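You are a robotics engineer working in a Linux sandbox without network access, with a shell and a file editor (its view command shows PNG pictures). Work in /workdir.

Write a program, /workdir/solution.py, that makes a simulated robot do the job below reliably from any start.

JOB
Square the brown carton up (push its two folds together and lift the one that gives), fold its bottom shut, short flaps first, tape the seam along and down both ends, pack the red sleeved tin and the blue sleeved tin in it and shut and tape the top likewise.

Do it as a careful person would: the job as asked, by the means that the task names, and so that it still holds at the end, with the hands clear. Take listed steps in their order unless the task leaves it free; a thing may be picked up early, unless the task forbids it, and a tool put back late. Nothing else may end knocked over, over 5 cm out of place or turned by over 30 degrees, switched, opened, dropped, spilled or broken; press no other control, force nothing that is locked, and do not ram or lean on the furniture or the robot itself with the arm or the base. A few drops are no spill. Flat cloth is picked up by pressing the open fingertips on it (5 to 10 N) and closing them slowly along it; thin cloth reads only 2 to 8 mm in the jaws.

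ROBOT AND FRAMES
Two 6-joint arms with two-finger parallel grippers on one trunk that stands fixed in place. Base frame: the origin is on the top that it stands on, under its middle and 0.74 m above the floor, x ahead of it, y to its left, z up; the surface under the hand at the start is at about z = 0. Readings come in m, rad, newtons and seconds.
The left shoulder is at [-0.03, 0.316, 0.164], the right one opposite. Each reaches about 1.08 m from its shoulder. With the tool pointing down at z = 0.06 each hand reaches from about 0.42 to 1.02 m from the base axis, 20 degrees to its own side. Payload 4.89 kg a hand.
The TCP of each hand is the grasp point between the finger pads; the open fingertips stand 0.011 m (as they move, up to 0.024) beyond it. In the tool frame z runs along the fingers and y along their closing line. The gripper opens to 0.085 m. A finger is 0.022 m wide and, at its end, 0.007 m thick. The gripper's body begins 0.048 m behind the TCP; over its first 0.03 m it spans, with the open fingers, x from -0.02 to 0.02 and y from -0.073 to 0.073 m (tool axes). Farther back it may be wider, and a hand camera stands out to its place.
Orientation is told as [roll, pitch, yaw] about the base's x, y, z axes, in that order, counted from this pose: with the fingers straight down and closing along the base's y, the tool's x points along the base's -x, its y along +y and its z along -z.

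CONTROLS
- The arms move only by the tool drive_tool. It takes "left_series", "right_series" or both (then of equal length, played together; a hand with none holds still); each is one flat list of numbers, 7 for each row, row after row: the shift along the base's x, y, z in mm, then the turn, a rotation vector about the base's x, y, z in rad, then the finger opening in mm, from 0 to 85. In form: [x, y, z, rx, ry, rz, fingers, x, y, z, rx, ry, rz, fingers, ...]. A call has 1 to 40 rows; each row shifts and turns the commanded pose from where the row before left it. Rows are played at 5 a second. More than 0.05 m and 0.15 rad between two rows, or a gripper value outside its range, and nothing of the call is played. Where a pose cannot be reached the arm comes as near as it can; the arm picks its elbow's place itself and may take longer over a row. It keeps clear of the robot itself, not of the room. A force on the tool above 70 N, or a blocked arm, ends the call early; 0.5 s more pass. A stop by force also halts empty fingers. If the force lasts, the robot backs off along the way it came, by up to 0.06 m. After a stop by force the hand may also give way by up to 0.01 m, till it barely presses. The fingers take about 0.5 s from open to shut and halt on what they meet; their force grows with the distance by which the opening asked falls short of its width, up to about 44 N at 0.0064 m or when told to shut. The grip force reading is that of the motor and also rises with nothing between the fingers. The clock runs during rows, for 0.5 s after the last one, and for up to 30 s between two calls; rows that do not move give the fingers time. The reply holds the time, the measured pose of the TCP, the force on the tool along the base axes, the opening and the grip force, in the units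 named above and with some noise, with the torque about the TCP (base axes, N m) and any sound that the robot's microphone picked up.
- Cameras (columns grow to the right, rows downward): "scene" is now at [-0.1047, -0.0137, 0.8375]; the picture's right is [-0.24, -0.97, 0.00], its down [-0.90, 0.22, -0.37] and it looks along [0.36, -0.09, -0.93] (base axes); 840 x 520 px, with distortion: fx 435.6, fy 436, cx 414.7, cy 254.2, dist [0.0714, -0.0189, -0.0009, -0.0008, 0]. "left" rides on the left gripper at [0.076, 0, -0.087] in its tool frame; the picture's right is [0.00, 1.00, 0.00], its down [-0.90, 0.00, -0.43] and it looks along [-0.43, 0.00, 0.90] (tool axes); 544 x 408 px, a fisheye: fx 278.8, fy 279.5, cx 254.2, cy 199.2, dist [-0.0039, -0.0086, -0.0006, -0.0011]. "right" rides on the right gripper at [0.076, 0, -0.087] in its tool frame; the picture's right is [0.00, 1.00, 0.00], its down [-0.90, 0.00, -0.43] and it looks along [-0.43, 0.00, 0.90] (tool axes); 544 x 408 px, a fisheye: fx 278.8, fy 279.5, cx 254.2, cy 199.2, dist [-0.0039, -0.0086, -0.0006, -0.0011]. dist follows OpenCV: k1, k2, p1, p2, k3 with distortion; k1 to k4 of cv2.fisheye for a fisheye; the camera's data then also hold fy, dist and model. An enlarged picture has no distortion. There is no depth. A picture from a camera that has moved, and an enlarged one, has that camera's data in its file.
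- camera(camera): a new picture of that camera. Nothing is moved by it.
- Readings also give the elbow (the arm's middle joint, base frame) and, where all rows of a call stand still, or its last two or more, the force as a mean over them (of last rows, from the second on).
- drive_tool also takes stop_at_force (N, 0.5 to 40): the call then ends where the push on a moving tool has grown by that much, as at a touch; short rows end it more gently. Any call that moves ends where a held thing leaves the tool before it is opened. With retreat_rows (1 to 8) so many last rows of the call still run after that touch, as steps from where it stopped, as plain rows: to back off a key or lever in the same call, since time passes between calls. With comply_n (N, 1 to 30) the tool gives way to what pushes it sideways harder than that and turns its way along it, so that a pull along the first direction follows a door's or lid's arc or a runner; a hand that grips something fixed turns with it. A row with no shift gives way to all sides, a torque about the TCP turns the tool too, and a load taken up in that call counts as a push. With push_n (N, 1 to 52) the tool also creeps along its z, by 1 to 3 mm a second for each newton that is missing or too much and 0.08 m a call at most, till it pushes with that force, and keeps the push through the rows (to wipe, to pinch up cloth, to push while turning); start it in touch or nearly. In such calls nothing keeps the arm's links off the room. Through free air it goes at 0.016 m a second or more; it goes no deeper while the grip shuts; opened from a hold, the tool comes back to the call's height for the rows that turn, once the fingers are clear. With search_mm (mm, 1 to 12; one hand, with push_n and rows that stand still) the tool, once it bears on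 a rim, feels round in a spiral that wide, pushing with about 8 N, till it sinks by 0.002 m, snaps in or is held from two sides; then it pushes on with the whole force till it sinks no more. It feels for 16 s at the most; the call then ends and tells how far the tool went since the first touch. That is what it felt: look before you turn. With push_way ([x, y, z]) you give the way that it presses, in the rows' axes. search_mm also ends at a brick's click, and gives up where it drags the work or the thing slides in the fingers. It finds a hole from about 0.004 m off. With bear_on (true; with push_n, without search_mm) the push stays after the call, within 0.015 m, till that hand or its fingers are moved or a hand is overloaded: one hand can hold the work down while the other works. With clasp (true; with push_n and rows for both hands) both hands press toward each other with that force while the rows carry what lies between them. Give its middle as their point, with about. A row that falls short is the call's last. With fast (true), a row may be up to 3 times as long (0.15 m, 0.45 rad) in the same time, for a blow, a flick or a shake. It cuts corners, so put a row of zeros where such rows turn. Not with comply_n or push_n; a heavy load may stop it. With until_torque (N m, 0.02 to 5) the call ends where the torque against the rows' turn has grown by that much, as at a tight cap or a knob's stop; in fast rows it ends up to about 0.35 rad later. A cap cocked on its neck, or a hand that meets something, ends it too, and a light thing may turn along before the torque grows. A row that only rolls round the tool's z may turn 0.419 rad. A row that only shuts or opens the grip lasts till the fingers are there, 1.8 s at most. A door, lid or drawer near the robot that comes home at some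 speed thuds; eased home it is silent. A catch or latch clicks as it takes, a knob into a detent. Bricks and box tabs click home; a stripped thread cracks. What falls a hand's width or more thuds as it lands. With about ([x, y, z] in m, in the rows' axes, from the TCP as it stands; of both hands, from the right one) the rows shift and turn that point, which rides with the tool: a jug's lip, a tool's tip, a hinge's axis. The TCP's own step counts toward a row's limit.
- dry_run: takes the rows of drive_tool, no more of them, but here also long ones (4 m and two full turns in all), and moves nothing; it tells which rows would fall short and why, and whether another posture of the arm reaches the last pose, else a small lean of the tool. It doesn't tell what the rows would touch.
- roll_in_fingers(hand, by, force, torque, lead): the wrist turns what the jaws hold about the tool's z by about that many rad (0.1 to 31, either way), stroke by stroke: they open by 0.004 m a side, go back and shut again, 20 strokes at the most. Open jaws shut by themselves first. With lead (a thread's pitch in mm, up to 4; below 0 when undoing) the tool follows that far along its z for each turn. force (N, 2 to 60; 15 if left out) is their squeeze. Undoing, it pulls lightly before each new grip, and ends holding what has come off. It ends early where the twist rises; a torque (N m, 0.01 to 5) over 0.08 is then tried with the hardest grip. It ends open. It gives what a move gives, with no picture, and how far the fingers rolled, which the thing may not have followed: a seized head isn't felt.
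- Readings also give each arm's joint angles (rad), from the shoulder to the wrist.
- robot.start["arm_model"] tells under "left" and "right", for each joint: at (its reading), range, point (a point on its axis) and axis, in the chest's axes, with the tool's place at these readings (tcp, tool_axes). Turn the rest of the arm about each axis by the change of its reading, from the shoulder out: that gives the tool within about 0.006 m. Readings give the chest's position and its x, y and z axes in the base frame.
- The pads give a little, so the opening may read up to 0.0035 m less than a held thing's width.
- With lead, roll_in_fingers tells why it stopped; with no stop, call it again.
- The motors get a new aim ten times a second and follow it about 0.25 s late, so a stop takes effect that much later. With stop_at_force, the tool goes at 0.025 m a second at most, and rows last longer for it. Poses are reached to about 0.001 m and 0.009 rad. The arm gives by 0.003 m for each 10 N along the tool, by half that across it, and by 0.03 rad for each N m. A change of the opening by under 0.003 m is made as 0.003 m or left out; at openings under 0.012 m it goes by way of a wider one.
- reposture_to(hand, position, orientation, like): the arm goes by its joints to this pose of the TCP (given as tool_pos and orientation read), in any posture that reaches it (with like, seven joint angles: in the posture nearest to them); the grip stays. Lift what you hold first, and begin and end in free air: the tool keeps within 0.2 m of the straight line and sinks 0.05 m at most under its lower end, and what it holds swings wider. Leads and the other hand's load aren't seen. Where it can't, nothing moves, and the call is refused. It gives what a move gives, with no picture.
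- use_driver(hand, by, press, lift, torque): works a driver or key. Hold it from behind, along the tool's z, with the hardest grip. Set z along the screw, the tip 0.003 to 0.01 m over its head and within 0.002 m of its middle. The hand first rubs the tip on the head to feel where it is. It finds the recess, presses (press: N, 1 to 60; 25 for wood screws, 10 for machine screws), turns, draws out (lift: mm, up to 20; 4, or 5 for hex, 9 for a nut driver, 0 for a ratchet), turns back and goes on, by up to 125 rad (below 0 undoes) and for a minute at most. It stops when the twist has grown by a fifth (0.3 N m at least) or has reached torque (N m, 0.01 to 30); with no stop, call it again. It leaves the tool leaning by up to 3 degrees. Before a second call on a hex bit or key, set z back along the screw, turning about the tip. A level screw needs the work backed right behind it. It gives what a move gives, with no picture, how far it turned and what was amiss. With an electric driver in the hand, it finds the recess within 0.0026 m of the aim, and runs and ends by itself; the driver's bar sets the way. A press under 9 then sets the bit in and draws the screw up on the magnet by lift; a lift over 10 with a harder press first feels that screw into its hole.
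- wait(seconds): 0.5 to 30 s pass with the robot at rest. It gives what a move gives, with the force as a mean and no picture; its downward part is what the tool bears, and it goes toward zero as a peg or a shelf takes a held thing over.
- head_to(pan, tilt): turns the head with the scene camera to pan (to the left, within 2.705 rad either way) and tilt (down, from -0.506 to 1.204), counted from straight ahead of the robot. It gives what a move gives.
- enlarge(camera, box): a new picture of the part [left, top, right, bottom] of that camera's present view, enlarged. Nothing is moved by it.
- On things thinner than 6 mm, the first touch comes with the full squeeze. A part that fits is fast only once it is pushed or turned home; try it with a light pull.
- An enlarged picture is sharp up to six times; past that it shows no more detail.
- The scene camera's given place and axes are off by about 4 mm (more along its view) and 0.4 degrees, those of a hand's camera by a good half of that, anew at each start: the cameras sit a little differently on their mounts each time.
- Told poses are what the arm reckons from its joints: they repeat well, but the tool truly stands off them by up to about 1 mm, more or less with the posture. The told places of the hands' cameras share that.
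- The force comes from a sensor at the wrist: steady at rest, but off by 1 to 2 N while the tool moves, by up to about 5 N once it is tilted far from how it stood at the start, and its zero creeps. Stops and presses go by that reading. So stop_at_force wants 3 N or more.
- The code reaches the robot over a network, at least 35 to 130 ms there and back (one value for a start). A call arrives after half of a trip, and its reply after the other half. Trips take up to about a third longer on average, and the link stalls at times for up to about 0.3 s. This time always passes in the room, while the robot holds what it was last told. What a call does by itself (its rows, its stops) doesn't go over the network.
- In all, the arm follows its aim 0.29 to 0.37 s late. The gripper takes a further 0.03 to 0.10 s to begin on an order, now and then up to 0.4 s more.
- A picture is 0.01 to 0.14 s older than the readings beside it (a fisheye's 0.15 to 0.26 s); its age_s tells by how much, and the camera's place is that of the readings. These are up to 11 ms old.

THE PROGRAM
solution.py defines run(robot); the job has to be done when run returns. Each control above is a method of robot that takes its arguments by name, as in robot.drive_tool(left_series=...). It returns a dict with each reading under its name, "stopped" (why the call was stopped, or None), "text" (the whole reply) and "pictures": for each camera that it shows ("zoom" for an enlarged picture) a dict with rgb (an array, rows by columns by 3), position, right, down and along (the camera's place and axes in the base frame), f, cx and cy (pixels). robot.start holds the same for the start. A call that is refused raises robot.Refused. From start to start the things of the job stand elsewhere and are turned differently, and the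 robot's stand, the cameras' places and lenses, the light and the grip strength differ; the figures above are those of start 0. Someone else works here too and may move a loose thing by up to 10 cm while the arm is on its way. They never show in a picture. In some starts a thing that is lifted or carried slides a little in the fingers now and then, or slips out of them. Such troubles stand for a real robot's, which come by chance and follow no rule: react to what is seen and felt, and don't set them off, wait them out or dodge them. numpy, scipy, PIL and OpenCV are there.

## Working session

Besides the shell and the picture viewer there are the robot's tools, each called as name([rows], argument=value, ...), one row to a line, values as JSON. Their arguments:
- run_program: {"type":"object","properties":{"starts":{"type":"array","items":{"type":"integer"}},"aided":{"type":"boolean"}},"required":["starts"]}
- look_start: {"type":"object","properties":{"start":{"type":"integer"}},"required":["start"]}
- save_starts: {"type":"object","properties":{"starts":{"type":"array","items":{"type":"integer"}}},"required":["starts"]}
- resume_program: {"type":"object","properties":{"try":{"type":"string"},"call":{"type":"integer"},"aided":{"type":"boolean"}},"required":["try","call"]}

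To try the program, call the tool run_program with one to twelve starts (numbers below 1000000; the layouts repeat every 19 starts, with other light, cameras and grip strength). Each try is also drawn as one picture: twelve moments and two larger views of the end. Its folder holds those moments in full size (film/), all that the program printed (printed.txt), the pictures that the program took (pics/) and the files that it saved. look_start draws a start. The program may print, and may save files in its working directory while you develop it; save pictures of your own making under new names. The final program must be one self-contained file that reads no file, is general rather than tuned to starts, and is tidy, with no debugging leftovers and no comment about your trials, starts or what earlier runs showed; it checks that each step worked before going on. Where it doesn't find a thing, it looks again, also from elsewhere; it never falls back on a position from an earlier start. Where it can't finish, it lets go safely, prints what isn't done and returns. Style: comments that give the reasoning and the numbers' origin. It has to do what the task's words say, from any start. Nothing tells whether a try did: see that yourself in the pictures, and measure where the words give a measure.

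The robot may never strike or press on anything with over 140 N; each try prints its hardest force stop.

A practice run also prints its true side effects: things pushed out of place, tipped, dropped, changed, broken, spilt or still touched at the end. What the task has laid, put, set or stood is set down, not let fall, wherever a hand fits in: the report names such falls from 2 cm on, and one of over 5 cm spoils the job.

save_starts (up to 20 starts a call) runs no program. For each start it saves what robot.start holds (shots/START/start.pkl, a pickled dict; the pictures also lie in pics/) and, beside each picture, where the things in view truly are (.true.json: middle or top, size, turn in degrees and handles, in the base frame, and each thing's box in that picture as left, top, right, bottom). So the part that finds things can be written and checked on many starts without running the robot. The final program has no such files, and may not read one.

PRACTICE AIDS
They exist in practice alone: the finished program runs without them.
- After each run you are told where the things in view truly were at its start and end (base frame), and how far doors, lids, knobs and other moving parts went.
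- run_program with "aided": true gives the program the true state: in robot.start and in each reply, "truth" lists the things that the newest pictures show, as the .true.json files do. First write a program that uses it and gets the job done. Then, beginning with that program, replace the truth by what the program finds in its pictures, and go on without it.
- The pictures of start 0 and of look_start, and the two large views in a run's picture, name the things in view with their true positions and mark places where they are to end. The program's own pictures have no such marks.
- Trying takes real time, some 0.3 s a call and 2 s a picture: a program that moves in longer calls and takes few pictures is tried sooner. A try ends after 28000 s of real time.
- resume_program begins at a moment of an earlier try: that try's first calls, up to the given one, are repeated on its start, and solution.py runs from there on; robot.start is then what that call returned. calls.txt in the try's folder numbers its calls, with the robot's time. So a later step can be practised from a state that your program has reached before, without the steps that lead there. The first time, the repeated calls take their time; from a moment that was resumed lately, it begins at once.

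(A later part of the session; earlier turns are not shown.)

```bash
cd /workdir; python - <<'E'
import sys; sys.path.insert(0,'dev')
from see import *
from PIL import Image
sheet([np.array(Image.open('runs/002_start1/pics/%s_zoom.png'%n).convert('RGB')) for n in('001','002','003','006','007','008')],3,600)
E
```

```text
(no output)
```

View /workdir/v/a.png

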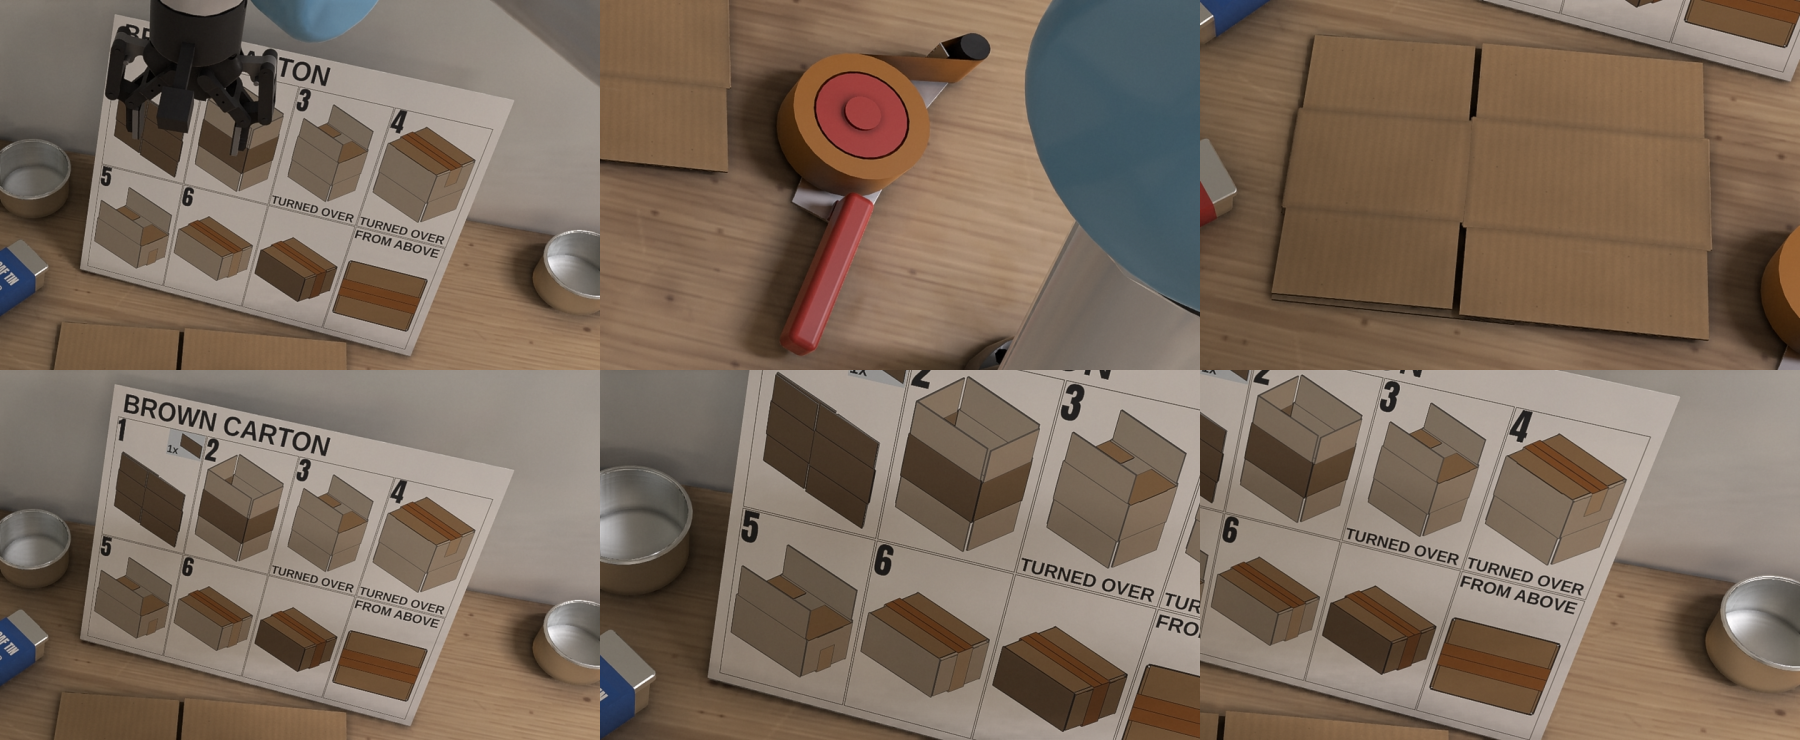

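```bash
cd /workdir; cat >> /tmp/x.py <<'E'
_w=Cell.press
def _press(s,arm,direction,*a):
    global LEG
    _w(s,arm,direction,*a)
    if SPY.n>=173: LEG=0.06
Cell.press=_press
E
sed -i 's/X:-fold_back|camera scene|enlarge|travel:/X:-(fold_back|travel:)[^HS]*$|camera scene|enlarge/' dev/l.sh
cat > dev/t.sh <<'E'
#!/bin/bash
# t.sh RUN step n: compact tail of a step's log
W=170 /workdir/dev/l.sh $1 $2 $2 | sed 's/_drive:[0-9]*//g; s/ M\[[^]]*\]//' | awk '/roller/{printf " => %s",$0; next}{printf "\n%s",$0}' | sed 's/  */ /g' | tail -${3:-30}; echo
E
chmod +x dev/t.sh; python dev/build.py dev 046 10 call=173 last=11 /tmp/x.py
```

```text
resume 046_start16 call 173
```

resume_program(try="046_start16", call=173, aided=true)

```text
start 16: the program ran to its end; ended at 459 s after 15 calls; force stops 0; side effects: none; picture: runs/047_start16/film.png
truly, at the start (base frame, m): brown carton middle [0.25, -0.112, 0.002], turned -103.0 degrees; red sleeved tin middle [0.162, 0.115, 0.021], turned -26.0 degrees; brown carton inside top [0.207, -0.102, 0.079], turned -103.0 degrees; blue sleeved tin middle [0.388, 0.12, 0.021], turned 171.0 degrees; round pie tin middle [0.62, 0.28, 0.023], turned -90.0 degrees; round pie tin middle [0.615, 0.155, 0.023], turned -90.0 degrees; leaflet middle [0.593, -0.146, 0.133], turned -92.0 degrees; end handle middle [0.425, 0.257, 0.009], turned -90.0 degrees; end handle middle [0.425, 0.332, 0.009], turned -90.0 degrees; tack pin middle [0.324, 0.3, 0.025], turned -90.0 degrees; thumb nut middle [0.324, 0.245, 0.018], turned -90.0 degrees; tack pin middle [0.324, 0.345, 0.025], turned -90.0 degrees; tack pin middle [0.281, 0.3, 0.025], turned -90.0 degrees; thumb nut middle [0.281, 0.245, 0.018], turned -90.0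 degrees; tack pin middle [0.281, 0.345, 0.025], turned -90.0 degrees; tack pin middle [0.238, 0.3, 0.025], turned -90.0 degrees
truly, at the end (base frame, m): brown carton middle [0.233, 0.055, 0.127], turned -137.0 degrees; red sleeved tin middle [0.157, 0.14, 0.021], turned -90.0 degrees; brown carton inside top [0.285, -0.001, 0.171], turned -137.0 degrees; blue sleeved tin middle [0.432, 0.13, 0.021], turned -135.0 degrees; brown carton left wall middle [0.359, 0.067, 0.127], turned to 89.0 degrees (shut 90.0, open 0.0); brown carton left bottom flap middle [0.33, 0.042, 0.173], turned to 90.0 degrees (shut 90.0, open 0.0); brown carton left top flap middle [0.359, 0.067, 0.042], turned to 0.2 degrees (shut 90.0, open 0.0); brown carton front bottom flap middle [0.259, 0.027, 0.177], turned to 90.3 degrees (shut 90.0, open 0.0); brown carton back bottom flap middle [0.31, -0.031, 0.177], turned to 90.3 degrees (shut 90.0, open 0.0); brown carton back wall middle [0.336, -0.059, 0.127], turned to 91.0 degrees (shut 90.0, open 0.0); end handle middle [0.425, 0.257, 0.009], turned -90.0 degrees; thumb nut middle [0.324, 0.245, 0.018], turned -90.0 degrees; brown carton right bottom flap middle [0.238, -0.046, 0.173], turned to 90.0 degrees (shut 90.0, open 0.0); tack pin middle [0.324, 0.3, 0.025], turned -90.0 degrees; thumb nut middle [0.281, 0.245, 0.018], turned -90.0 degrees; round pie tin middle [0.615, 0.155, 0.023], turned -90.0 degrees
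truly, parts that move: brown carton front bottom flap turns from 90 (shut) to 0 (open) degrees: 51.4 at the start, 51.4 to 90.3 on the way, 90.3 at the end; brown carton back bottom flap turns from 90 (shut) to 0 (open) degrees: 52.6 at the start, 52.6 to 90.3 on the way, 90.3 at the end; brown carton right bottom flap turns from 90 (shut) to 0 (open) degrees: 87.9 at the start, 87.9 to 90 on the way, 90 at the end; brown carton left bottom flap turns from 90 (shut) to 0 (open) degrees: 87.9 at the start, 87.9 to 90 on the way, 90 at the end; brown carton back wall turns from 90 (shut) to 0 (open) degrees: 91.1 at the start, 91 to 91.1 on the way, 91 at the end; brown carton left wall turns from 90 (shut) to 0 (open) degrees: 88.9 at the start, 88.9 to 89 on the way, 89 at the end; brown carton right wall turns from 90 (shut) to 0 (open) degrees: 88.9 at the start, 88.9 to 89 on the way, 89 at the end; brown carton back top flap turns from 90 (shut) to 0 (open) degrees: 1.9 at the start, 1 to 1.9 on the way, 1 at the end
done
steps 10@127 real 25
```

```bash
cd /workdir; dev/t.sh 047 10 16; cat > dev/wall.py <<'E'
import sys; sys.path.insert(0,'/workdir/dev')
from see import *
ims=[]
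for r in sys.argv[1:]:
  for l,D,f in shots(glob.glob('/workdir/runs/%s*'%r)[0])[-1:]:
    pic=picture_of(l,D); t=[t for t in l['truth'] if t['name']=='brown carton inside'][0]
    G=S.on_table(*t['top'][:2],45+S.wrapped(t['yaw']-45,180))
    ys,zs=np.meshgrid(np.arange(-0.09,0.09,0.0005),np.arange(0.2,0.0,-0.0005))
    P=S.apply(G,np.stack([0*ys+0.104,ys,zs],-1).reshape(-1,3)); u=pic.project(P).reshape(*ys.shape,2)
    im=cv2.remap(D['rgb'],u,None,cv2.INTER_LINEAR); im=np.clip(im*2.0,0,255).astype('u1')
    for z in np.arange(0.179,0,-0.02): cv2.line(im,(0,int((0.2-z)/0.0005)),(30,int((0.2-z)/0.0005)),(0,255,0))
    ims.append(im)
sheet(ims,len(ims),300)
E
python dev/wall.py 046 047
```

```text
170 tape:1645/ t=419 |l p[464,177,319] F[-3.5,3.3,-4.7] w22.0 => roller [119.4 0.1 164.7] F [-0.1 4.8 -4.7]
171 press:472/ t=421 |l p[459,173,319] F[-1.2,3.9,-4.2] w22.0
172 press:472/ t=423 |l p[457,171,319] F[-0.1,4.6,-3.9] w22.0
173 press:472/ t=424 |l p[456,170,319] F[0.9,6.1,-3.7] w22.4 H:rip
174 tape:1649/ t=427 |l p[457,170,278] F[-0.6,5.3,-4.1] w22.4 H:rip,rip => roller [111.8 0.3 121.3] F [ 3.3 4.2 -4.1]
175 tape:1652/ t=429 |l p[444,158,290] F[0.4,4.9,-5.2] w22.4 H:snap => roller [112.1 0.7 120.7] F [ 3.7 3.2 -5.2]
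176 tape:1655/ t=430 |l p[469,183,286] F[-2.7,3.0,-4.5] w22.4 => roller [144.2 0.7 118.5] F [ 0.2 4. -4.5]
177 tape:1656/ t=432 |r p[233,-59,270] F[0.3,0.3,0.7] w64.4
180 put:1433/ t=442 |l p[394,-320,52] F[-1.4,0.5,-3.7] w22.0
181 put:1434/ t=444 |l p[394,-320,33] F[-1.2,0.9,-2.4] w22.0
182 grip:461/ t=445 |l p[394,-321,32] F[-1.9,1.2,0.7] w50.4
183 put:1438/ t=447 |l p[416,-283,99] F[-2.0,0.4,0.2] w50.4
 flaps [('brown carton', [[0.233, 0.055, 0.127], -137.0, 90]), ('red sleeved tin', [[0.157, 0.14, 0.021], -90.0, 0]), ('brown carton inside', [[0.285, -0.001, 0.171], -
 box [ 0.2855 -0.0013 0.127 ] thought [ 0.2874 -0.0034 0.125 ] turned -2.0
187 _peek:1798/wait:464 t=459 |l p[432,135,219] F[-2.5,0.7,1.2] w85.2 |r p[290,-385,502] F[-0.9,-0.3,0.5] M[0.14,-0.1,0.02] w64.4
188 _tape:1810/_peek:1798 t=459 camera left
```

View /workdir/v/a.png

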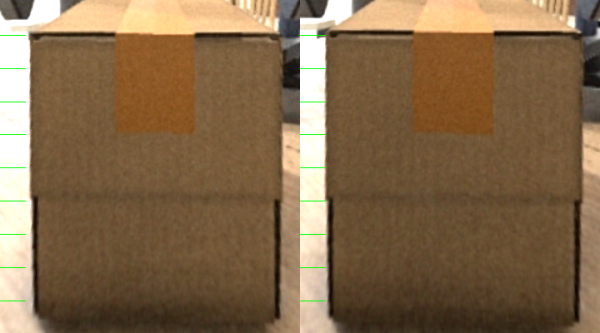

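```bash
cd /workdir; python - <<'E'
s=open('src/e_job.py').read()
s=s.replace('''LEG = 0.07        # how far the roller goes down each end wall; the blade cuts 28 mm above it
START_TILT, END_TILT, CUT_TILT = 5, 50, 34''','''LEG = 0.058       # how far the tape goes down each end wall, as the leaflet draws it
START_TILT, END_TILT, CUT_TILT = 5, 50, 36''')
a=s.index('    def tape(self):'); b=s.index('    # ---- packing')
s=s[:a]+'''    def tape(self):
        """One strip up the near end wall, along the seam and down the far end wall, cut there."""
        cell, left, right, top, grip = self.cell, self.left, self.right, self.box.top(), self.taping_grip
        ground, (_, ahead, behind) = self.box.ground(), self.plan.taping(self.box, grip)
        wall, over = OUTER[0] + ROLLER_RADIUS, top + ROLLER_RADIUS
        self.pick(left, "gun", [grip])

        def tool(along, height, tilt, push=0 * Z):
            """The tool pose for the roller there, advanced by as much as arm and grip give under `push`."""
            gun = ground @ gun_pose(along, height, tilt)
            lever, push = apply(gun, ROLLER) - apply(gun, grip[:3, 3]), ground[:3, :3] @ push
            return pose(0.0003 * push + 0.04 * np.cross(np.cross(lever, push), lever)) @ gun @ grip

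        def roller():
            return apply(inverse(ground) @ left.tool @ inverse(grip), ROLLER)

        def stroke(way, *stations):
            """Roll through stations (along, height, tilt, force), pressing that way; return the aim's last offset."""
            offset, direction = np.eye(4), ground[:3, :3] @ way
            for *where, force in stations:
                goal = tool(*where, force * way)
                cell.drive({left: [offset @ goal]}, 0.005, settle=True)
                cell.press(left, direction, force, (goal - tool(*where))[:3, 3] @ direction / force, unloaded)
                offset = pose((left.aim - goal)[:3, 3])
            return offset

        def hold_down(move):
            cell.begin(move, staying=left)
            free = right.force
            cell.drive({right: [raised(move.poses[1], -0.004)]}, 0.008, settle=True)
            cell.press(right, -Z, 16, 0.0003, free)

        cell.travel(left, tool(-wall - 0.03, top - LEG - 0.006, START_TILT))
        hold_down(ahead)
        unloaded = left.force
        # The tape takes from 3 N on. The grip bears 0.9 N m, which sets the forces that go with each tilt.
        stroke(X, (-wall, top - LEG - 0.006, START_TILT, 5), (-wall, top - 0.035, START_TILT, 5), (-wall, top - 0.006, START_TILT, 5))
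        ground = ground @ pose(X * (roller()[0] + wall - 0.002))   # where the wall was felt; the pads gave 2 mm
        cell.drive({left: [tool(-wall + 0.009, over + 0.004, START_TILT), tool(-0.095, over + 0.004, START_TILT)]}, 0.003)
        offset = stroke(-Z, (-0.095, over, START_TILT, 11), (-0.07, over, START_TILT + 5, 11))
        grip = pose(-X * offset[2, 3]) @ grip   # the hand sits that much nearer the nose than it meant to
        cell.play([ahead], 0, 1, 0.02)
        cell.fold_back(right)
        offset = stroke(-Z, (-0.05, over, 16, 11), (-0.02, over, 24, 10), (0.02, over, 32, 9), (0.06, over, 40, 8))
        cell.blocks["box"] = self.box.body()
        hold_down(behind)
        # Pushed down on the edge, the roller would wedge there and shove the box, so it goes round it free.
        cell.drive({left: [offset @ tool(0.098, over, END_TILT, -7 * Z), tool(wall - 0.007, over - 0.003, END_TILT),
                           tool(wall + 0.001, over - 0.009, END_TILT), tool(wall + 0.002, top - 0.012, END_TILT)]}, 0.004)
        offset = stroke(-X, *[(wall, top - depth, END_TILT, 6.5) for depth in (0.012, 0.035, LEG)])
        for tilt in sweep(46, CUT_TILT, 2):   # standing the gun up brings its blade to the tape
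            cell.heard = ""
            cell.drive({left: [offset @ tool(wall, top - LEG, tilt, -5 * X)]}, 0.005, 0.03)
            if "snap" in cell.heard:
                break
        cell.drive({left: [tool(wall + 0.03, top - LEG, tilt)]}, 0.008)
        cell.play([behind], 0, 1, 0.02)
        self.set_box(Box(self.box.frame, self.box.shut + (round(self.box.frame[2, 2]),)))
        self.put(left, "gun", grip, self.gun_spot)
        self.look_at_box()

'''+s[b:]
open('src/e_job.py','w').write(s)
E
cat > /tmp/x.py <<'E'
_w=Cell.press
def _press(s,arm,direction,*a):
    _w(s,arm,direction,*a); j=SPY.job
    if len(arm.load): log('      roller',np.round(apply(inverse(j.box.ground())@s.left.tool@inverse(j.taping_grip),ROLLER)*1000,1),'F',np.round(j.box.ground()[:3,:3].T@(s.left.force-a[-1]),1))
Cell.press=_press
E
python dev/build.py dev 045 10 last=16 /tmp/x.py
```

```text
resume 045_start16 call 126
```

resume_program(try="045_start16", call=126, aided=true)

```text
start 16: the program ran to its end; ended at 590 s after 102 calls; force stops 0; side effects: order tin red is still touched; order tin blue is still touched; picture: runs/048_start16/film.png
truly, at the start (base frame, m): brown carton middle [0.25, -0.112, 0.002], turned -103.0 degrees; red sleeved tin middle [0.162, 0.115, 0.021], turned -26.0 degrees; brown carton inside top [0.207, -0.102, 0.079], turned -103.0 degrees; blue sleeved tin middle [0.388, 0.12, 0.021], turned 171.0 degrees; round pie tin middle [0.62, 0.28, 0.023], turned -90.0 degrees; round pie tin middle [0.615, 0.155, 0.023], turned -90.0 degrees; leaflet middle [0.593, -0.146, 0.133], turned -92.0 degrees; end handle middle [0.425, 0.257, 0.009], turned -90.0 degrees; end handle middle [0.425, 0.332, 0.009], turned -90.0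 degrees; tack pin middle [0.324, 0.3, 0.025], turned -90.0 degrees; thumb nut middle [0.324, 0.245, 0.018], turned -90.0 degrees; tack pin middle [0.324, 0.345, 0.025], turned -90.0 degrees; tack pin middle [0.281, 0.3, 0.025], turned -90.0 degrees; thumb nut middle [0.281, 0.245, 0.018], turned -90.0 degrees; tack pin middle [0.281, 0.345, 0.025], turned -90.0 degrees; tack pin middle [0.238, 0.3, 0.025], turned -90.0 degrees
truly, at the end (base frame, m): brown carton middle [0.232, 0.054, 0.052], turned 43.0 degrees; red sleeved tin middle [0.25, 0.004, 0.028], turned -47.0 degrees; brown carton inside top [0.284, -0.003, 0.008], turned 43.0 degrees; blue sleeved tin middle [0.292, -0.038, 0.054], turned 133.0 degrees; brown carton back wall middle [0.338, -0.057, 0.052], turned to 91.1 degrees (shut 90.0, open 0.0); brown carton back bottom flap middle [0.312, -0.029, 0.002], turned to 90.2 degrees (shut 90.0, open 0.0); brown carton back top flap middle [0.339, -0.058, 0.141], turned to -0.9 degrees (shut 90.0, open 0.0); brown carton left bottom flap middle [0.238, -0.045, 0.006], turned to 89.9 degrees (shut 90.0, open 0.0); brown carton left wall middle [0.21, -0.071, 0.052], turned to 88.9 degrees (shut 90.0, open 0.0); brown carton front bottom flap middle [0.258, 0.026, 0.002], turned to 90.2 degrees (shut 90.0, open 0.0); brown carton left top flap middle [0.211, -0.071, 0.137], turned to 1.3 degrees (shut 90.0, open 0.0); brown carton right bottom flap middle [0.332, 0.041, 0.006], turned to 89.9 degrees (shut 90.0, open 0.0); brown carton front top flap middle [0.232, 0.053, 0.141], turned to 0.5 degrees (shut 90.0, open 0.0); brown carton right wall middle [0.36, 0.067, 0.052], turned to 88.9 degrees (shut 90.0, open 0.0); brown carton right top flap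 middle [0.36, 0.068, 0.137], turned to -0.0 degrees (shut 90.0, open 0.0); thumb nut middle [0.281, 0.245, 0.018], turned -90.0 degrees
truly, parts that move: brown carton front bottom flap turns from 90 (shut) to 0 (open) degrees: 51.4 at the start, 51.4 to 90.3 on the way, 90.2 at the end; brown carton back bottom flap turns from 90 (shut) to 0 (open) degrees: 52.6 at the start, 52.6 to 90.3 on the way, 90.2 at the end; brown carton right bottom flap turns from 90 (shut) to 0 (open) degrees: 87.9 at the start, 87.9 to 90 on the way, 89.9 at the end; brown carton left bottom flap turns from 90 (shut) to 0 (open) degrees: 87.9 at the start, 87.9 to 90 on the way, 89.9 at the end; brown carton back wall turns from 90 (shut) to 0 (open) degrees: 91.1 at the start, 91.1 to 91.1 on the way, 91.1 at the end; brown carton left wall turns from 90 (shut) to 0 (open) degrees: 88.9 at the start, 88.9 to 88.9 on the way, 88.9 at the end; brown carton right wall turns from 90 (shut) to 0 (open) degrees: 88.9 at the start, 88.9 to 88.9 on the way, 88.9 at the end; brown carton back top flap turns from 90 (shut) to 0 (open) degrees: 1.9 at the start, -0.9 to 1.9 on the way, -0.9 at the end
TROUBLE in 14 pack the blue tin : a move was stopped (stopped in row 9 (left hand): the force on the tool changed by as much as was asked; the commanded pose now lies on the row's line, as far along as the tool got) [('<lambda>', 1689), ('pack', 1675), ('drive', 457)]
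steps 10@127 11@181 12@203 13@203 14@217 real 207
```

```bash
cd /workdir; dev/t.sh 048 10 60 | cut -c1-150 | tail -48;  W=180 dev/l.sh 048 11 14 | sed 's/ M\[[^]]*\]//g'
```

```text
STEP 10 tape the bottom real 0
130 hand_picture:948/wait:464 t=334 |l p[416,-282,98] F[-1.8,1.2,1.1] w49.6 |r p[290,-385,503] F[-1.1,-0.5,0.0] M[0.1,-0.17,0.07] w0.0
131 loose_thing:1004/hand_picture:952 t=334 camera left
132 tape:1610/pick:1417 t=335 |l p[409,-295,74] F[-0.7,1.7,0.5] w49.6
133 tape:1610/pick:1418 t=338 |l p[395,-319,32] F[-2.1,1.8,0.5] w49.6
134 pick:1419/grip:461 t=340 |l p[395,-319,32] F[-2.3,1.1,1.2] w22.0
135 tape:1610/pick:1423 t=341 |l p[394,-318,82] F[-1.1,1.1,-4.2] w22.0
138 tape:1638/hold_down:1634 t=357 |r p[327,34,199] F[0.1,1.2,8.5] w66.0
139 _press:1800/press:472 t=358 |r p[327,34,198] F[-0.4,0.9,13.6] w66.4
140 _press:1800/press:472 t=360 |r p[327,34,198] F[-1.2,0.5,17.6] w66.8
141 tape:1641/stroke:1626 t=363 |l p[198,-88,319] F[-6.4,-1.3,-4.9] w22.0
142 _press:1800/press:472 t=364 |l p[197,-90,319] F[-5.6,0.0,-4.4] w22.0 => roller [-115.3 0.3 115.4] F [-4.7 0.6 -0.5]
143 tape:1641/stroke:1626 t=367 |l p[197,-89,347] F[-5.0,0.3,-5.2] w22.0 H:rip => roller [-115.1 0.2 144. ] F [-4.1 0.4 -1.3]
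144 tape:1641/stroke:1626 t=369 |l p[197,-90,376] F[-4.9,-0.1,-5.6] w22.0 H:rip => roller [-114.9 -0.3 172.4] F [-4.3 0.1 -1.7]
145 tape:1643 t=372 |l p[207,-79,398] F[-1.7,2.4,-3.7] w22.0
146 tape:1644/stroke:1626 t=374 |l p[207,-79,394] F[-1.5,1.5,4.4] w22.0 H:rip
147 _press:1800/press:472 t=376 |l p[207,-79,394] F[-1.4,1.5,4.1] w22.0
148 _press:1800/press:472 t=377 |l p[207,-79,394] F[-1.7,1.4,6.7] w22.0 => roller [-95.2 -1.4 191.1] F [-1. -1.1 10.6]
149 tape:1644/stroke:1626 t=380 |l p[238,-48,395] F[-2.6,2.2,6.0] w22.0 H:rip => roller [-70.1 -0.1 191.1] F [-1.1 0.1 9.9]
150 tape:1646 t=382 |r p[325,33,241] F[-1.0,0.1,-0.5] w65.2 STOP stopped in row 3 (right hand): the held thing left the tool; the commanded pose is no
151 tape:1646 t=383 |r p[326,33,270] F[-1.3,0.1,-0.2] w65.2
153 tape:1648/stroke:1626 t=393 |l p[268,-19,393] F[-1.8,2.5,2.4] w22.0 H:rip,rip
154 _press:1800/press:472 t=394 |l p[267,-18,393] F[-1.6,2.8,5.8] w22.0 => roller [-49.7 -0.4 191. ] F [ 0.1 -0.2 9.7]
155 tape:1648/stroke:1626 t=398 |l p[309,24,386] F[-2.9,2.2,6.3] w22.0 H:rip => roller [-21.3 -0.5 190.8] F [-1.3 0.3 10.2]
156 tape:1648/stroke:1626 t=402 |l p[357,71,376] F[-3.9,2.7,4.9] w22.0 H:rip,rip,rip => roller [ 18.4 0.4 190.7] F [-1.6 1.3 8.8]
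157 tape:1648/stroke:1626 t=406 |l p[403,117,362] F[-4.7,1.7,4.0] w22.0 H:rip,rip => roller [ 57.8 -0.4 189.9] F [-2.9 1.2 7.9]
159 tape:1650/hold_down:1634 t=413 |r p[232,-59,199] F[0.3,-0.1,9.0] w65.6
160 _press:1800/press:472 t=414 |r p[232,-59,198] F[0.2,0.1,14.2] w66.4
161 _press:1800/press:472 t=416 |r p[232,-59,198] F[0.0,-0.6,16.9] w66.8
162 tape:1652 t=422 |l p[461,175,323] F[-3.0,2.5,-3.1] w22.0 H:rip,rip
163 tape:1654/stroke:1626 t=424 |l p[454,170,329] F[1.8,6.2,-4.5] w22.4 H:rip
164 _press:1800/press:472 t=425 |l p[453,169,329] F[1.4,7.0,-3.7] w22.4 => roller [110. 0.5 171.5] F [5.2 0.6 0.2]
165 tape:1654/stroke:1626 t=428 |l p[453,168,306] F[1.0,6.4,-3.0] w22.8 H:rip
166 _press:1800/press:472 t=429 |l p[451,167,306] F[1.4,6.8,-3.5] w22.8
167 _press:1800/press:472 t=430 |l p[450,166,307] F[2.2,6.9,-3.4] w23.2 => roller [106.6 0.6 148.3] F [ 5.7 -0. 0.5]
168 tape:1654/stroke:1626 t=433 |l p[450,165,284] F[1.4,6.9,-3.3] w23.2 H:rip
169 _press:1800/press:472 t=434 |l p[450,164,284] F[1.4,7.5,-3.5] w23.2 => roller [105.1 0.2 125.6] F [5.5 1. 0.4]
170 tape:1657 t=436 |l p[442,157,290] F[1.6,6.3,-5.0] w23.2 H:snap
171 tape:1660 t=437 |l p[472,188,286] F[-3.5,3.0,-4.0] w22.8
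172 tape:1661 t=438 |r p[232,-59,247] F[0.6,0.5,0.6] w65.2 STOP stopped in row 3 (right hand): the held thing left the tool; the commanded pose is now
173 tape:1661 t=440 |r p[232,-59,270] F[0.0,0.6,0.5] w65.2
176 tape:1663/put:1433 t=450 |l p[394,-320,52] F[-1.5,1.3,-3.5] w22.0
177 tape:1663/put:1434 t=451 |l p[394,-320,32] F[-1.0,1.1,-2.2] w22.0
178 put:1435/grip:461 t=453 |l p[394,-320,32] F[-1.8,0.8,1.3] w50.4
179 tape:1663/put:1438 t=454 |l p[415,-283,100] F[-1.1,0.6,0.5] w50.4
 flaps [('brown carton', [[0.232, 0.055, 0.127], -137.0, 90]), ('red sleeved tin', [[0.157, 0.14, 0.021], -90.0, 0]), ('brown carton inside', [[0.285,
 box [ 0.2845 -0.0013 0.127 ] thought [ 0.2874 -0.0034 0.125 ] turned -2.0
STEP 11 turn the box over real 124
184 turn_over:1534/roll:1525 t=474 |l p[199,82,137] F[0.3,1.9,0.2] w0.0 |r p[358,-93,130] F[1.1,0.5,2.8] w60.4
185 turn_over:1534/roll:1525 t=476 |l p[211,68,137] F[-2.5,6.1,1.0] w0.0 |r p[346,-78,130] F[2.7,-3.3,3.6] w60.4
186 turn_over:1534/roll:1525 t=480 |l p[215,65,128] F[-2.7,4.3,0.7] w0.0 |r p[359,-72,124] F[2.5,-1.7,0.1] w60.4
187 turn_over:1534/roll:1525 t=481 |l p[215,65,117] F[-2.3,4.8,1.4] w0.0 |r p[359,-72,113] F[2.3,-2.3,1.5] w60.4
188 turn_over:1534/roll:1525 t=483 |l p[202,79,116] F[0.2,2.1,0.2] w0.0 |r p[372,-86,113] F[-0.3,0.8,0.5] w60.4
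189 turn_over:1534/roll:1525 t=484 |l p[188,95,136] F[0.7,2.4,0.1] w0.0 |r p[386,-101,132] F[-0.6,0.8,-0.2] w60.4
  flaps rt=-0 [('brown carton', [[0.238, 0.054, 0.104], -47.0, 91]), ('red sleeved tin', [[0.157, 0.14, 0.021], -90.0, 0]), ('blue sleeved tin', [[0.432, 0.13, 0.021], -135.0, 0])]
  box [ 0.2905 -0.0023  0.104 ] thought [ 0.288 -0.004  0.104] turned 0.0
195 turn_over:1535/roll:1525 t=505 |l p[205,80,117] F[-0.3,1.9,0.6] w0.0 |r p[364,-94,108] F[0.9,0.7,2.4] w60.4
196 turn_over:1535/roll:1525 t=508 |l p[217,67,116] F[-4.0,5.6,1.0] w0.0 |r p[352,-80,109] F[4.4,-2.2,2.4] w60.4
197 turn_over:1535/roll:1525 t=511 |l p[215,65,78] F[-3.6,6.1,0.6] w0.0 |r p[360,-71,74] F[3.2,-3.5,1.4] w60.8
198 turn_over:1535/roll:1525 t=512 |l p[215,65,67] F[-3.8,6.1,1.8] w0.0 |r p[360,-72,62] F[3.8,-3.1,0.5] w60.8
199 turn_over:1535/roll:1525 t=514 |l p[202,79,67] F[0.3,2.1,0.4] w0.0 |r p[372,-86,62] F[-0.5,0.8,0.5] w60.4
200 turn_over:1535/roll:1525 t=515 |l p[189,95,86] F[0.5,1.3,0.0] w0.0 |r p[386,-100,82] F[-0.6,0.7,0.4] w60.4
  flaps  [('brown carton', [[0.235, 0.051, 0.052], 43.0, 90]), ('red sleeved tin', [[0.157, 0.14, 0.021], -90.0, 0]), ('brown carton inside', [[0.287, -0.006, 0.008], 43.0]), ('blu
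  box [ 0.2875 -0.0053  0.052 ] thought [ 0.288 -0.004  0.054] turned 0.0
STEP 12 steer real 170
STEP 13 pack the red tin real 170
205 hand_picture:948/wait:464 t=531 |l p[157,140,124] F[0.1,0.9,0.3] w84.8 |r p[291,-385,503] F[-0.8,-0.6,0.5] w60.4
206 loose_thing:1004/hand_picture:952 t=531 camera left
207 pack:1672/pick:1417 t=532 |l p[157,140,93] F[0.3,0.0,0.9] w84.8
208 pack:1672/pick:1418 t=535 |l p[158,140,44] F[0.0,0.2,1.5] w84.8
209 pick:1419/grip:461 t=537 |l p[158,139,44] F[-0.2,0.2,3.9] w57.2
210 pack:1672/pick:1423 t=538 |l p[157,140,93] F[0.3,0.8,-1.1] w57.2
212 pack:1674 t=550 |l p[257,-1,105] F[0.3,0.0,0.0] w57.2
213 pack:1675 t=553 |l p[256,0,58] F[-0.1,-0.2,0.1] w57.2
214 pack:1676/grip:461 t=554 |l p[256,0,58] F[-0.1,-0.2,1.3] w65.2
215 pack:1678 t=558 |l p[273,-19,250] F[0.3,0.4,0.0] w65.2
  flaps  [('brown carton', [[0.232, 0.054, 0.052], 43.0, 90]), ('red sleeved tin', [[0.25, 0.004, 0.028], -47.0, 0]), ('brown carton inside', [[0.284, -0.003, 0.008], 43.0]), ('blu
  box [ 0.2845 -0.0023  0.052 ] thought [ 0.2875 -0.0053  0.054 ] turned 0.0
STEP 14 pack the blue tin real 191
219 hand_picture:948/wait:464 t=568 |l p[432,130,124] F[0.5,0.7,0.8] w85.2 |r p[291,-385,503] F[-0.7,-0.7,0.1] w60.4
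220 loose_thing:1004/hand_picture:952 t=568 camera left
221 pack:1672/pick:1417 t=569 |l p[433,130,95] F[0.6,0.8,1.2] w85.2
222 pack:1672/pick:1418 t=572 |l p[433,130,44] F[-0.1,1.2,1.0] w85.2
223 pick:1419/grip:461 t=574 |l p[433,130,44] F[0.2,0.4,1.2] w57.2
224 pack:1672/pick:1423 t=575 |l p[432,130,94] F[0.8,1.0,-0.9] w57.2
226 pack:1674 t=587 |l p[288,-33,106] F[0.2,1.5,-0.3] w57.2
227 pack:1675 t=590 |l p[287,-34,77] F[-0.4,0.4,2.4] w57.2 STOP stopped in row 9 (left hand): the force on the tool changed by as much as was asked; the c
```

View /workdir/runs/048_start16/film.png

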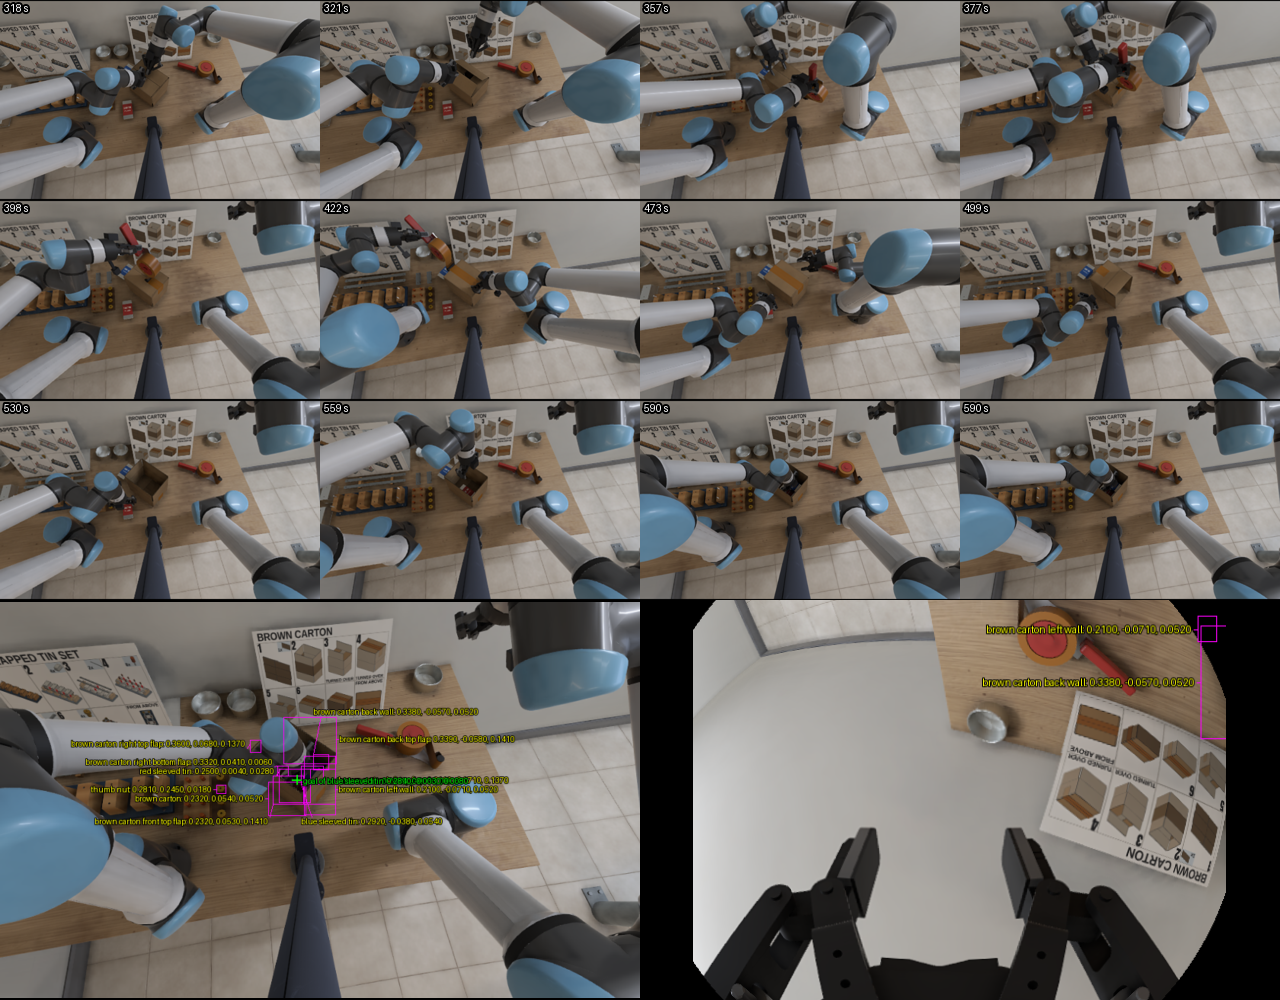

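```bash
cd /workdir; cat > /tmp/x.py <<'E'
def _peek(job,end=1):
    g=job.box.ground(); c=job.cell
    for lean in(45,35,55):
        for cam in(1,-1):
            t=g@pose([end*0.2,0,job.box.top()+0.04],leaning(end*X,lean,cam*end*X))
            try: c.travel(job.left,t,OPEN); c.wait(0.5); SPY.camera(camera='left',debug=True); return
            except Trouble as e: log(e)
_w=Cell.press
def _press(s,arm,direction,force,give,unloaded):
    j=SPY.job
    if len(arm.load):
        for _ in range(6):
            m=force-(unloaded-arm.force)@direction
            if abs(m)<0.3+0.05*force or force<0.5: break
            s.drive({arm:[pose(direction*np.clip(m*give*0.8,-0.006,0.006))@arm.aim]},0.003,settle=True)
        log('      roller',np.round(apply(inverse(j.box.ground())@s.left.tool@inverse(j.taping_grip),ROLLER)*1000,1),'F',np.round(j.box.ground()[:3,:3].T@(s.left.force-unloaded),1))
    else: _w(s,arm,direction,force,give,unloaded)
Cell.press=_press
E
python - <<'E'
s=open('/workdir/src/e_job.py').read()
a=s.index('    def tape(self):'); b=s.index('    # ---- packing')
import textwrap
t=textwrap.dedent(s[a:b]).replace('def tape(','def tape_bad(')
t=t.replace("stroke(X, (-wall, top - LEG - 0.006, START_TILT, 5), (-wall, top - 0.035, START_TILT, 5), (-wall, top - 0.006, START_TILT, 5))","stroke(X, *[(-wall,top-d,START_TILT,f) for d,f in((0.064,1.5),(0.046,1.5),(0.046,2.5),(0.026,2.5),(0.026,3.5),(0.006,3.5))])")
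t=t.replace("unloaded = left.force","cell.wait(1); unloaded = left.force")
t=t.replace("(-0.02, over, 24, 10), (0.02, over, 32, 9), (0.06, over, 40, 8))","(-0.03, over, 24, 10),(-0.03,over+0.004,24,0.01),(0.025,over+0.004,32,0.01), (0.025, over, 32, 9), (0.06, over, 40, 8))")
t=t.replace("*[(wall, top - depth, END_TILT, 6.5) for depth in (0.012, 0.035, LEG)])","*[(wall, top - d, END_TILT, f) for d,f in ((0.012,1.5),(0.012,2.5),(0.012,3.5),(0.012,4.5),(0.033,4.5))])")
t=t.replace("tool(wall, top - LEG, tilt, -5 * X)","tool(wall, top - 0.033, tilt, -4.5 * X)").replace("    self.set_box(Box(self.box.frame, self.box.shut + (round(self.box.frame[2, 2]),)))\n","")
open('/tmp/x.py','a').write(t+'''
_t=Job.tape
def _tape(s): tape_bad(s); _peek(s); _t(s); _peek(s)
Job.tape=_tape
''')
s=s.replace("END_TILT, 6.5) for depth","END_TILT, 4.7) for depth").replace("tilt, -5 * X)]}, 0.005, 0.03)","tilt, -4.7 * X)]}, 0.005, 0.03)")
open('/workdir/src/e_job.py','w').write(s)
E
python dev/build.py dev 045 10 last=11 /tmp/x.py
```

```text
resume 045_start16 call 126
```

resume_program(try="045_start16", call=126, aided=true)

```text
start 16: the program ran to its end; ended at 497 s after 81 calls; force stops 0; side effects: none; picture: runs/049_start16/film.png
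truly, at the start (base frame, m): brown carton middle [0.25, -0.112, 0.002], turned -103.0 degrees; red sleeved tin middle [0.162, 0.115, 0.021], turned -26.0 degrees; brown carton inside top [0.207, -0.102, 0.079], turned -103.0 degrees; blue sleeved tin middle [0.388, 0.12, 0.021], turned 171.0 degrees; round pie tin middle [0.62, 0.28, 0.023], turned -90.0 degrees; round pie tin middle [0.615, 0.155, 0.023], turned -90.0 degrees; leaflet middle [0.593, -0.146, 0.133], turned -92.0 degrees; end handle middle [0.425, 0.257, 0.009], turned -90.0 degrees; end handle middle [0.425, 0.332, 0.009], turned -90.0 degrees; tack pin middle [0.324, 0.3, 0.025], turned -90.0 degrees; thumb nut middle [0.324, 0.245, 0.018], turned -90.0 degrees; tack pin middle [0.324, 0.345, 0.025], turned -90.0 degrees; tack pin middle [0.281, 0.3, 0.025], turned -90.0 degrees; thumb nut middle [0.281, 0.245, 0.018], turned -90.0 degrees; tack pin middle [0.281, 0.345, 0.025], turned -90.0 degrees; tack pin middle [0.238, 0.3, 0.025], turned -90.0 degrees
truly, at the end (base frame, m): brown carton middle [0.232, 0.055, 0.127], turned -137.0 degrees; red sleeved tin middle [0.157, 0.14, 0.021], turned -90.0 degrees; brown carton inside top [0.285, -0.001, 0.171], turned -137.0 degrees; blue sleeved tin middle [0.432, 0.13, 0.021], turned -135.0 degrees; brown carton left wall middle [0.359, 0.068, 0.127], turned to 89.1 degrees (shut 90.0, open 0.0); brown carton left bottom flap middle [0.33, 0.042, 0.173], turned to 89.9 degrees (shut 90.0, open 0.0); brown carton left top flap middle [0.359, 0.068, 0.042], turned to 0.2 degrees (shut 90.0, open 0.0); brown carton front bottom flap middle [0.259, 0.027, 0.177], turned to 90.2 degrees (shut 90.0, open 0.0); brown carton back bottom flap middle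 [0.31, -0.031, 0.177], turned to 90.2 degrees (shut 90.0, open 0.0); brown carton back wall middle [0.336, -0.059, 0.127], turned to 90.9 degrees (shut 90.0, open 0.0); end handle middle [0.425, 0.257, 0.009], turned -90.0 degrees; thumb nut middle [0.324, 0.245, 0.018], turned -90.0 degrees; brown carton right bottom flap middle [0.238, -0.046, 0.173], turned to 89.9 degrees (shut 90.0, open 0.0); tack pin middle [0.324, 0.3, 0.025], turned -90.0 degrees; thumb nut middle [0.281, 0.245, 0.018], turned -90.0 degrees; round pie tin middle [0.615, 0.155, 0.023], turned -90.0 degrees
truly, parts that move: brown carton front bottom flap turns from 90 (shut) to 0 (open) degrees: 51.4 at the start, 51.4 to 90.3 on the way, 90.2 at the end; brown carton back bottom flap turns from 90 (shut) to 0 (open) degrees: 52.6 at the start, 52.6 to 90.3 on the way, 90.2 at the end; brown carton right bottom flap turns from 90 (shut) to 0 (open) degrees: 87.9 at the start, 87.9 to 90 on the way, 89.9 at the end; brown carton left bottom flap turns from 90 (shut) to 0 (open) degrees: 87.9 at the start, 87.9 to 90 on the way, 89.9 at the end; brown carton back wall turns from 90 (shut) to 0 (open) degrees: 91.1 at the start, 90.9 to 91.1 on the way, 90.9 at the end; brown carton left wall turns from 90 (shut) to 0 (open) degrees: 88.9 at the start, 88.9 to 89.1 on the way, 89.1 at the end; brown carton right wall turns from 90 (shut) to 0 (open) degrees: 88.9 at the start, 88.9 to 89.1 on the way, 89.1 at the end; brown carton back top flap turns from 90 (shut) to 0 (open) degrees: 1.9 at the start, 1 to 1.9 on the way, 1 at the end
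TROUBLE in 10 tape the bottom : the left arm has no room to work on the gun [('_tape', 1878), ('tape', 1610), ('pick', 1410), ('choose', 404)]
steps 10@127 real 146
```

```bash
cd /workdir; dev/t.sh 049 10 90 | cut -c1-160 | grep "roller\|H:" | sed 's/|l p\[[^]]*\] F\[[^]]*\]//' ; python - <<'E'
import sys; sys.path.insert(0,'dev')
from see import *
L=shots('runs/049_start16'); print([(l['call'],l['cam'],f[-12:]) for l,D,f in L])
sheet([D['rgb'] for l,D,f in L[-3:-1]],2,700)
E
```

```text
142 stroke:1838/_press:1812 t=364  w22.0 => roller [-117.7 1. 114.7] F [-1.6 0.7 -0.5]
147 stroke:1838/_press:1812 t=372  w22.0 => roller [-117.6 1. 132.6] F [-1.6 0.4 -0.5]
148 tape_bad:1852/stroke:1837 t=373  w22.0 => roller [-117.7 1.1 132.8] F [-2.1 0. 0.2]
149 tape_bad:1852/stroke:1837 t=375  w22.0 => roller [-117.4 1.2 153.1] F [-2.3 0.4 -0.9]
150 tape_bad:1852/stroke:1837 t=376  w22.0 => roller [-117.2 1.3 153. ] F [-3.3 1.2 -0.1]
151 tape_bad:1852/stroke:1837 t=379  w22.0 => roller [-116.7 1.4 172.3] F [-3.3 0.4 -0.9]
153 tape_bad:1855/stroke:1837 t=384  w22.0 H:rip
155 stroke:1838/_press:1812 t=386  w22.0 => roller [-97.1 0.6 190.2] F [-0.3 0.6 10.4]
156 tape_bad:1855/stroke:1837 t=390  w22.0 H:rip
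159 stroke:1838/_press:1812 t=394  w22.0 => roller [-72.9 0.4 190.2] F [-1.6 0.7 11.6]
163 tape_bad:1859/stroke:1837 t=407  w22.0 H:rip
166 stroke:1838/_press:1812 t=411  w22.0 => roller [-53.3 1.1 190.4] F [-0.8 0.6 11.6]
167 tape_bad:1859/stroke:1837 t=414  w22.0 H:rip => roller [-34.7 -0.1 190.2] F [-2. 0.4 10.4]
168 tape_bad:1859/stroke:1837 t=416  w22.0 => roller [-32.9 -0.3 193.9] F [-0.6 0.3 -1.3]
169 tape_bad:1859/stroke:1837 t=421  w22.0 => roller [ 20.2 0.6 196. ] F [-0.1 1.1 -0.7]
170 tape_bad:1859/stroke:1837 t=423  w22.0 H:snap,rip
171 stroke:1838/_press:1812 t=424  w22.0 => roller [ 21.6 0.9 190.6] F [-0.1 0.5 9. ]
172 tape_bad:1859/stroke:1837 t=428  w22.0 H:rip,rip
174 stroke:1838/_press:1812 t=431  w22.0 => roller [ 56.4 0.8 190.3] F [-0.5 1.2 7.9]
179 _tape:1878/tape_bad:1863 t=446  w22.0 H:rip,rip
180 tape_bad:1865/stroke:1837 t=448  w22.0 => roller [113.1 1.3 169.9] F [ 1.6 2.1 -0.6]
183 stroke:1838/_press:1812 t=452  w22.0 => roller [112.5 1.5 171.6] F [ 2.7 1.6 -0.4]
185 stroke:1838/_press:1812 t=455  w22.0 H:rip
186 stroke:1838/_press:1812 t=457  w22.0 => roller [112. 1.4 171.5] F [3.7 0.5 0. ]
188 stroke:1838/_press:1812 t=460  w22.4 => roller [110.6 1.6 172.7] F [ 5. 1.8 -0.2]
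189 tape_bad:1865/stroke:1837 t=462  w22.4 H:rip => roller [110.9 1.4 151.9] F [4.2 1. 0. ]
193 _tape:1878/tape_bad:1868 t=466  w22.4 H:snap
194 _tape:1878/tape_bad:1871 t=468  w22.0 H:rip,snap
[(127, 'scene', '65_scene.png'), (131, 'left', '169_left.png'), (203, 'zoom', '248_zoom.png'), (206, 'left', '251_left.png'), (207, 'scene', '52_scene.png')]
```

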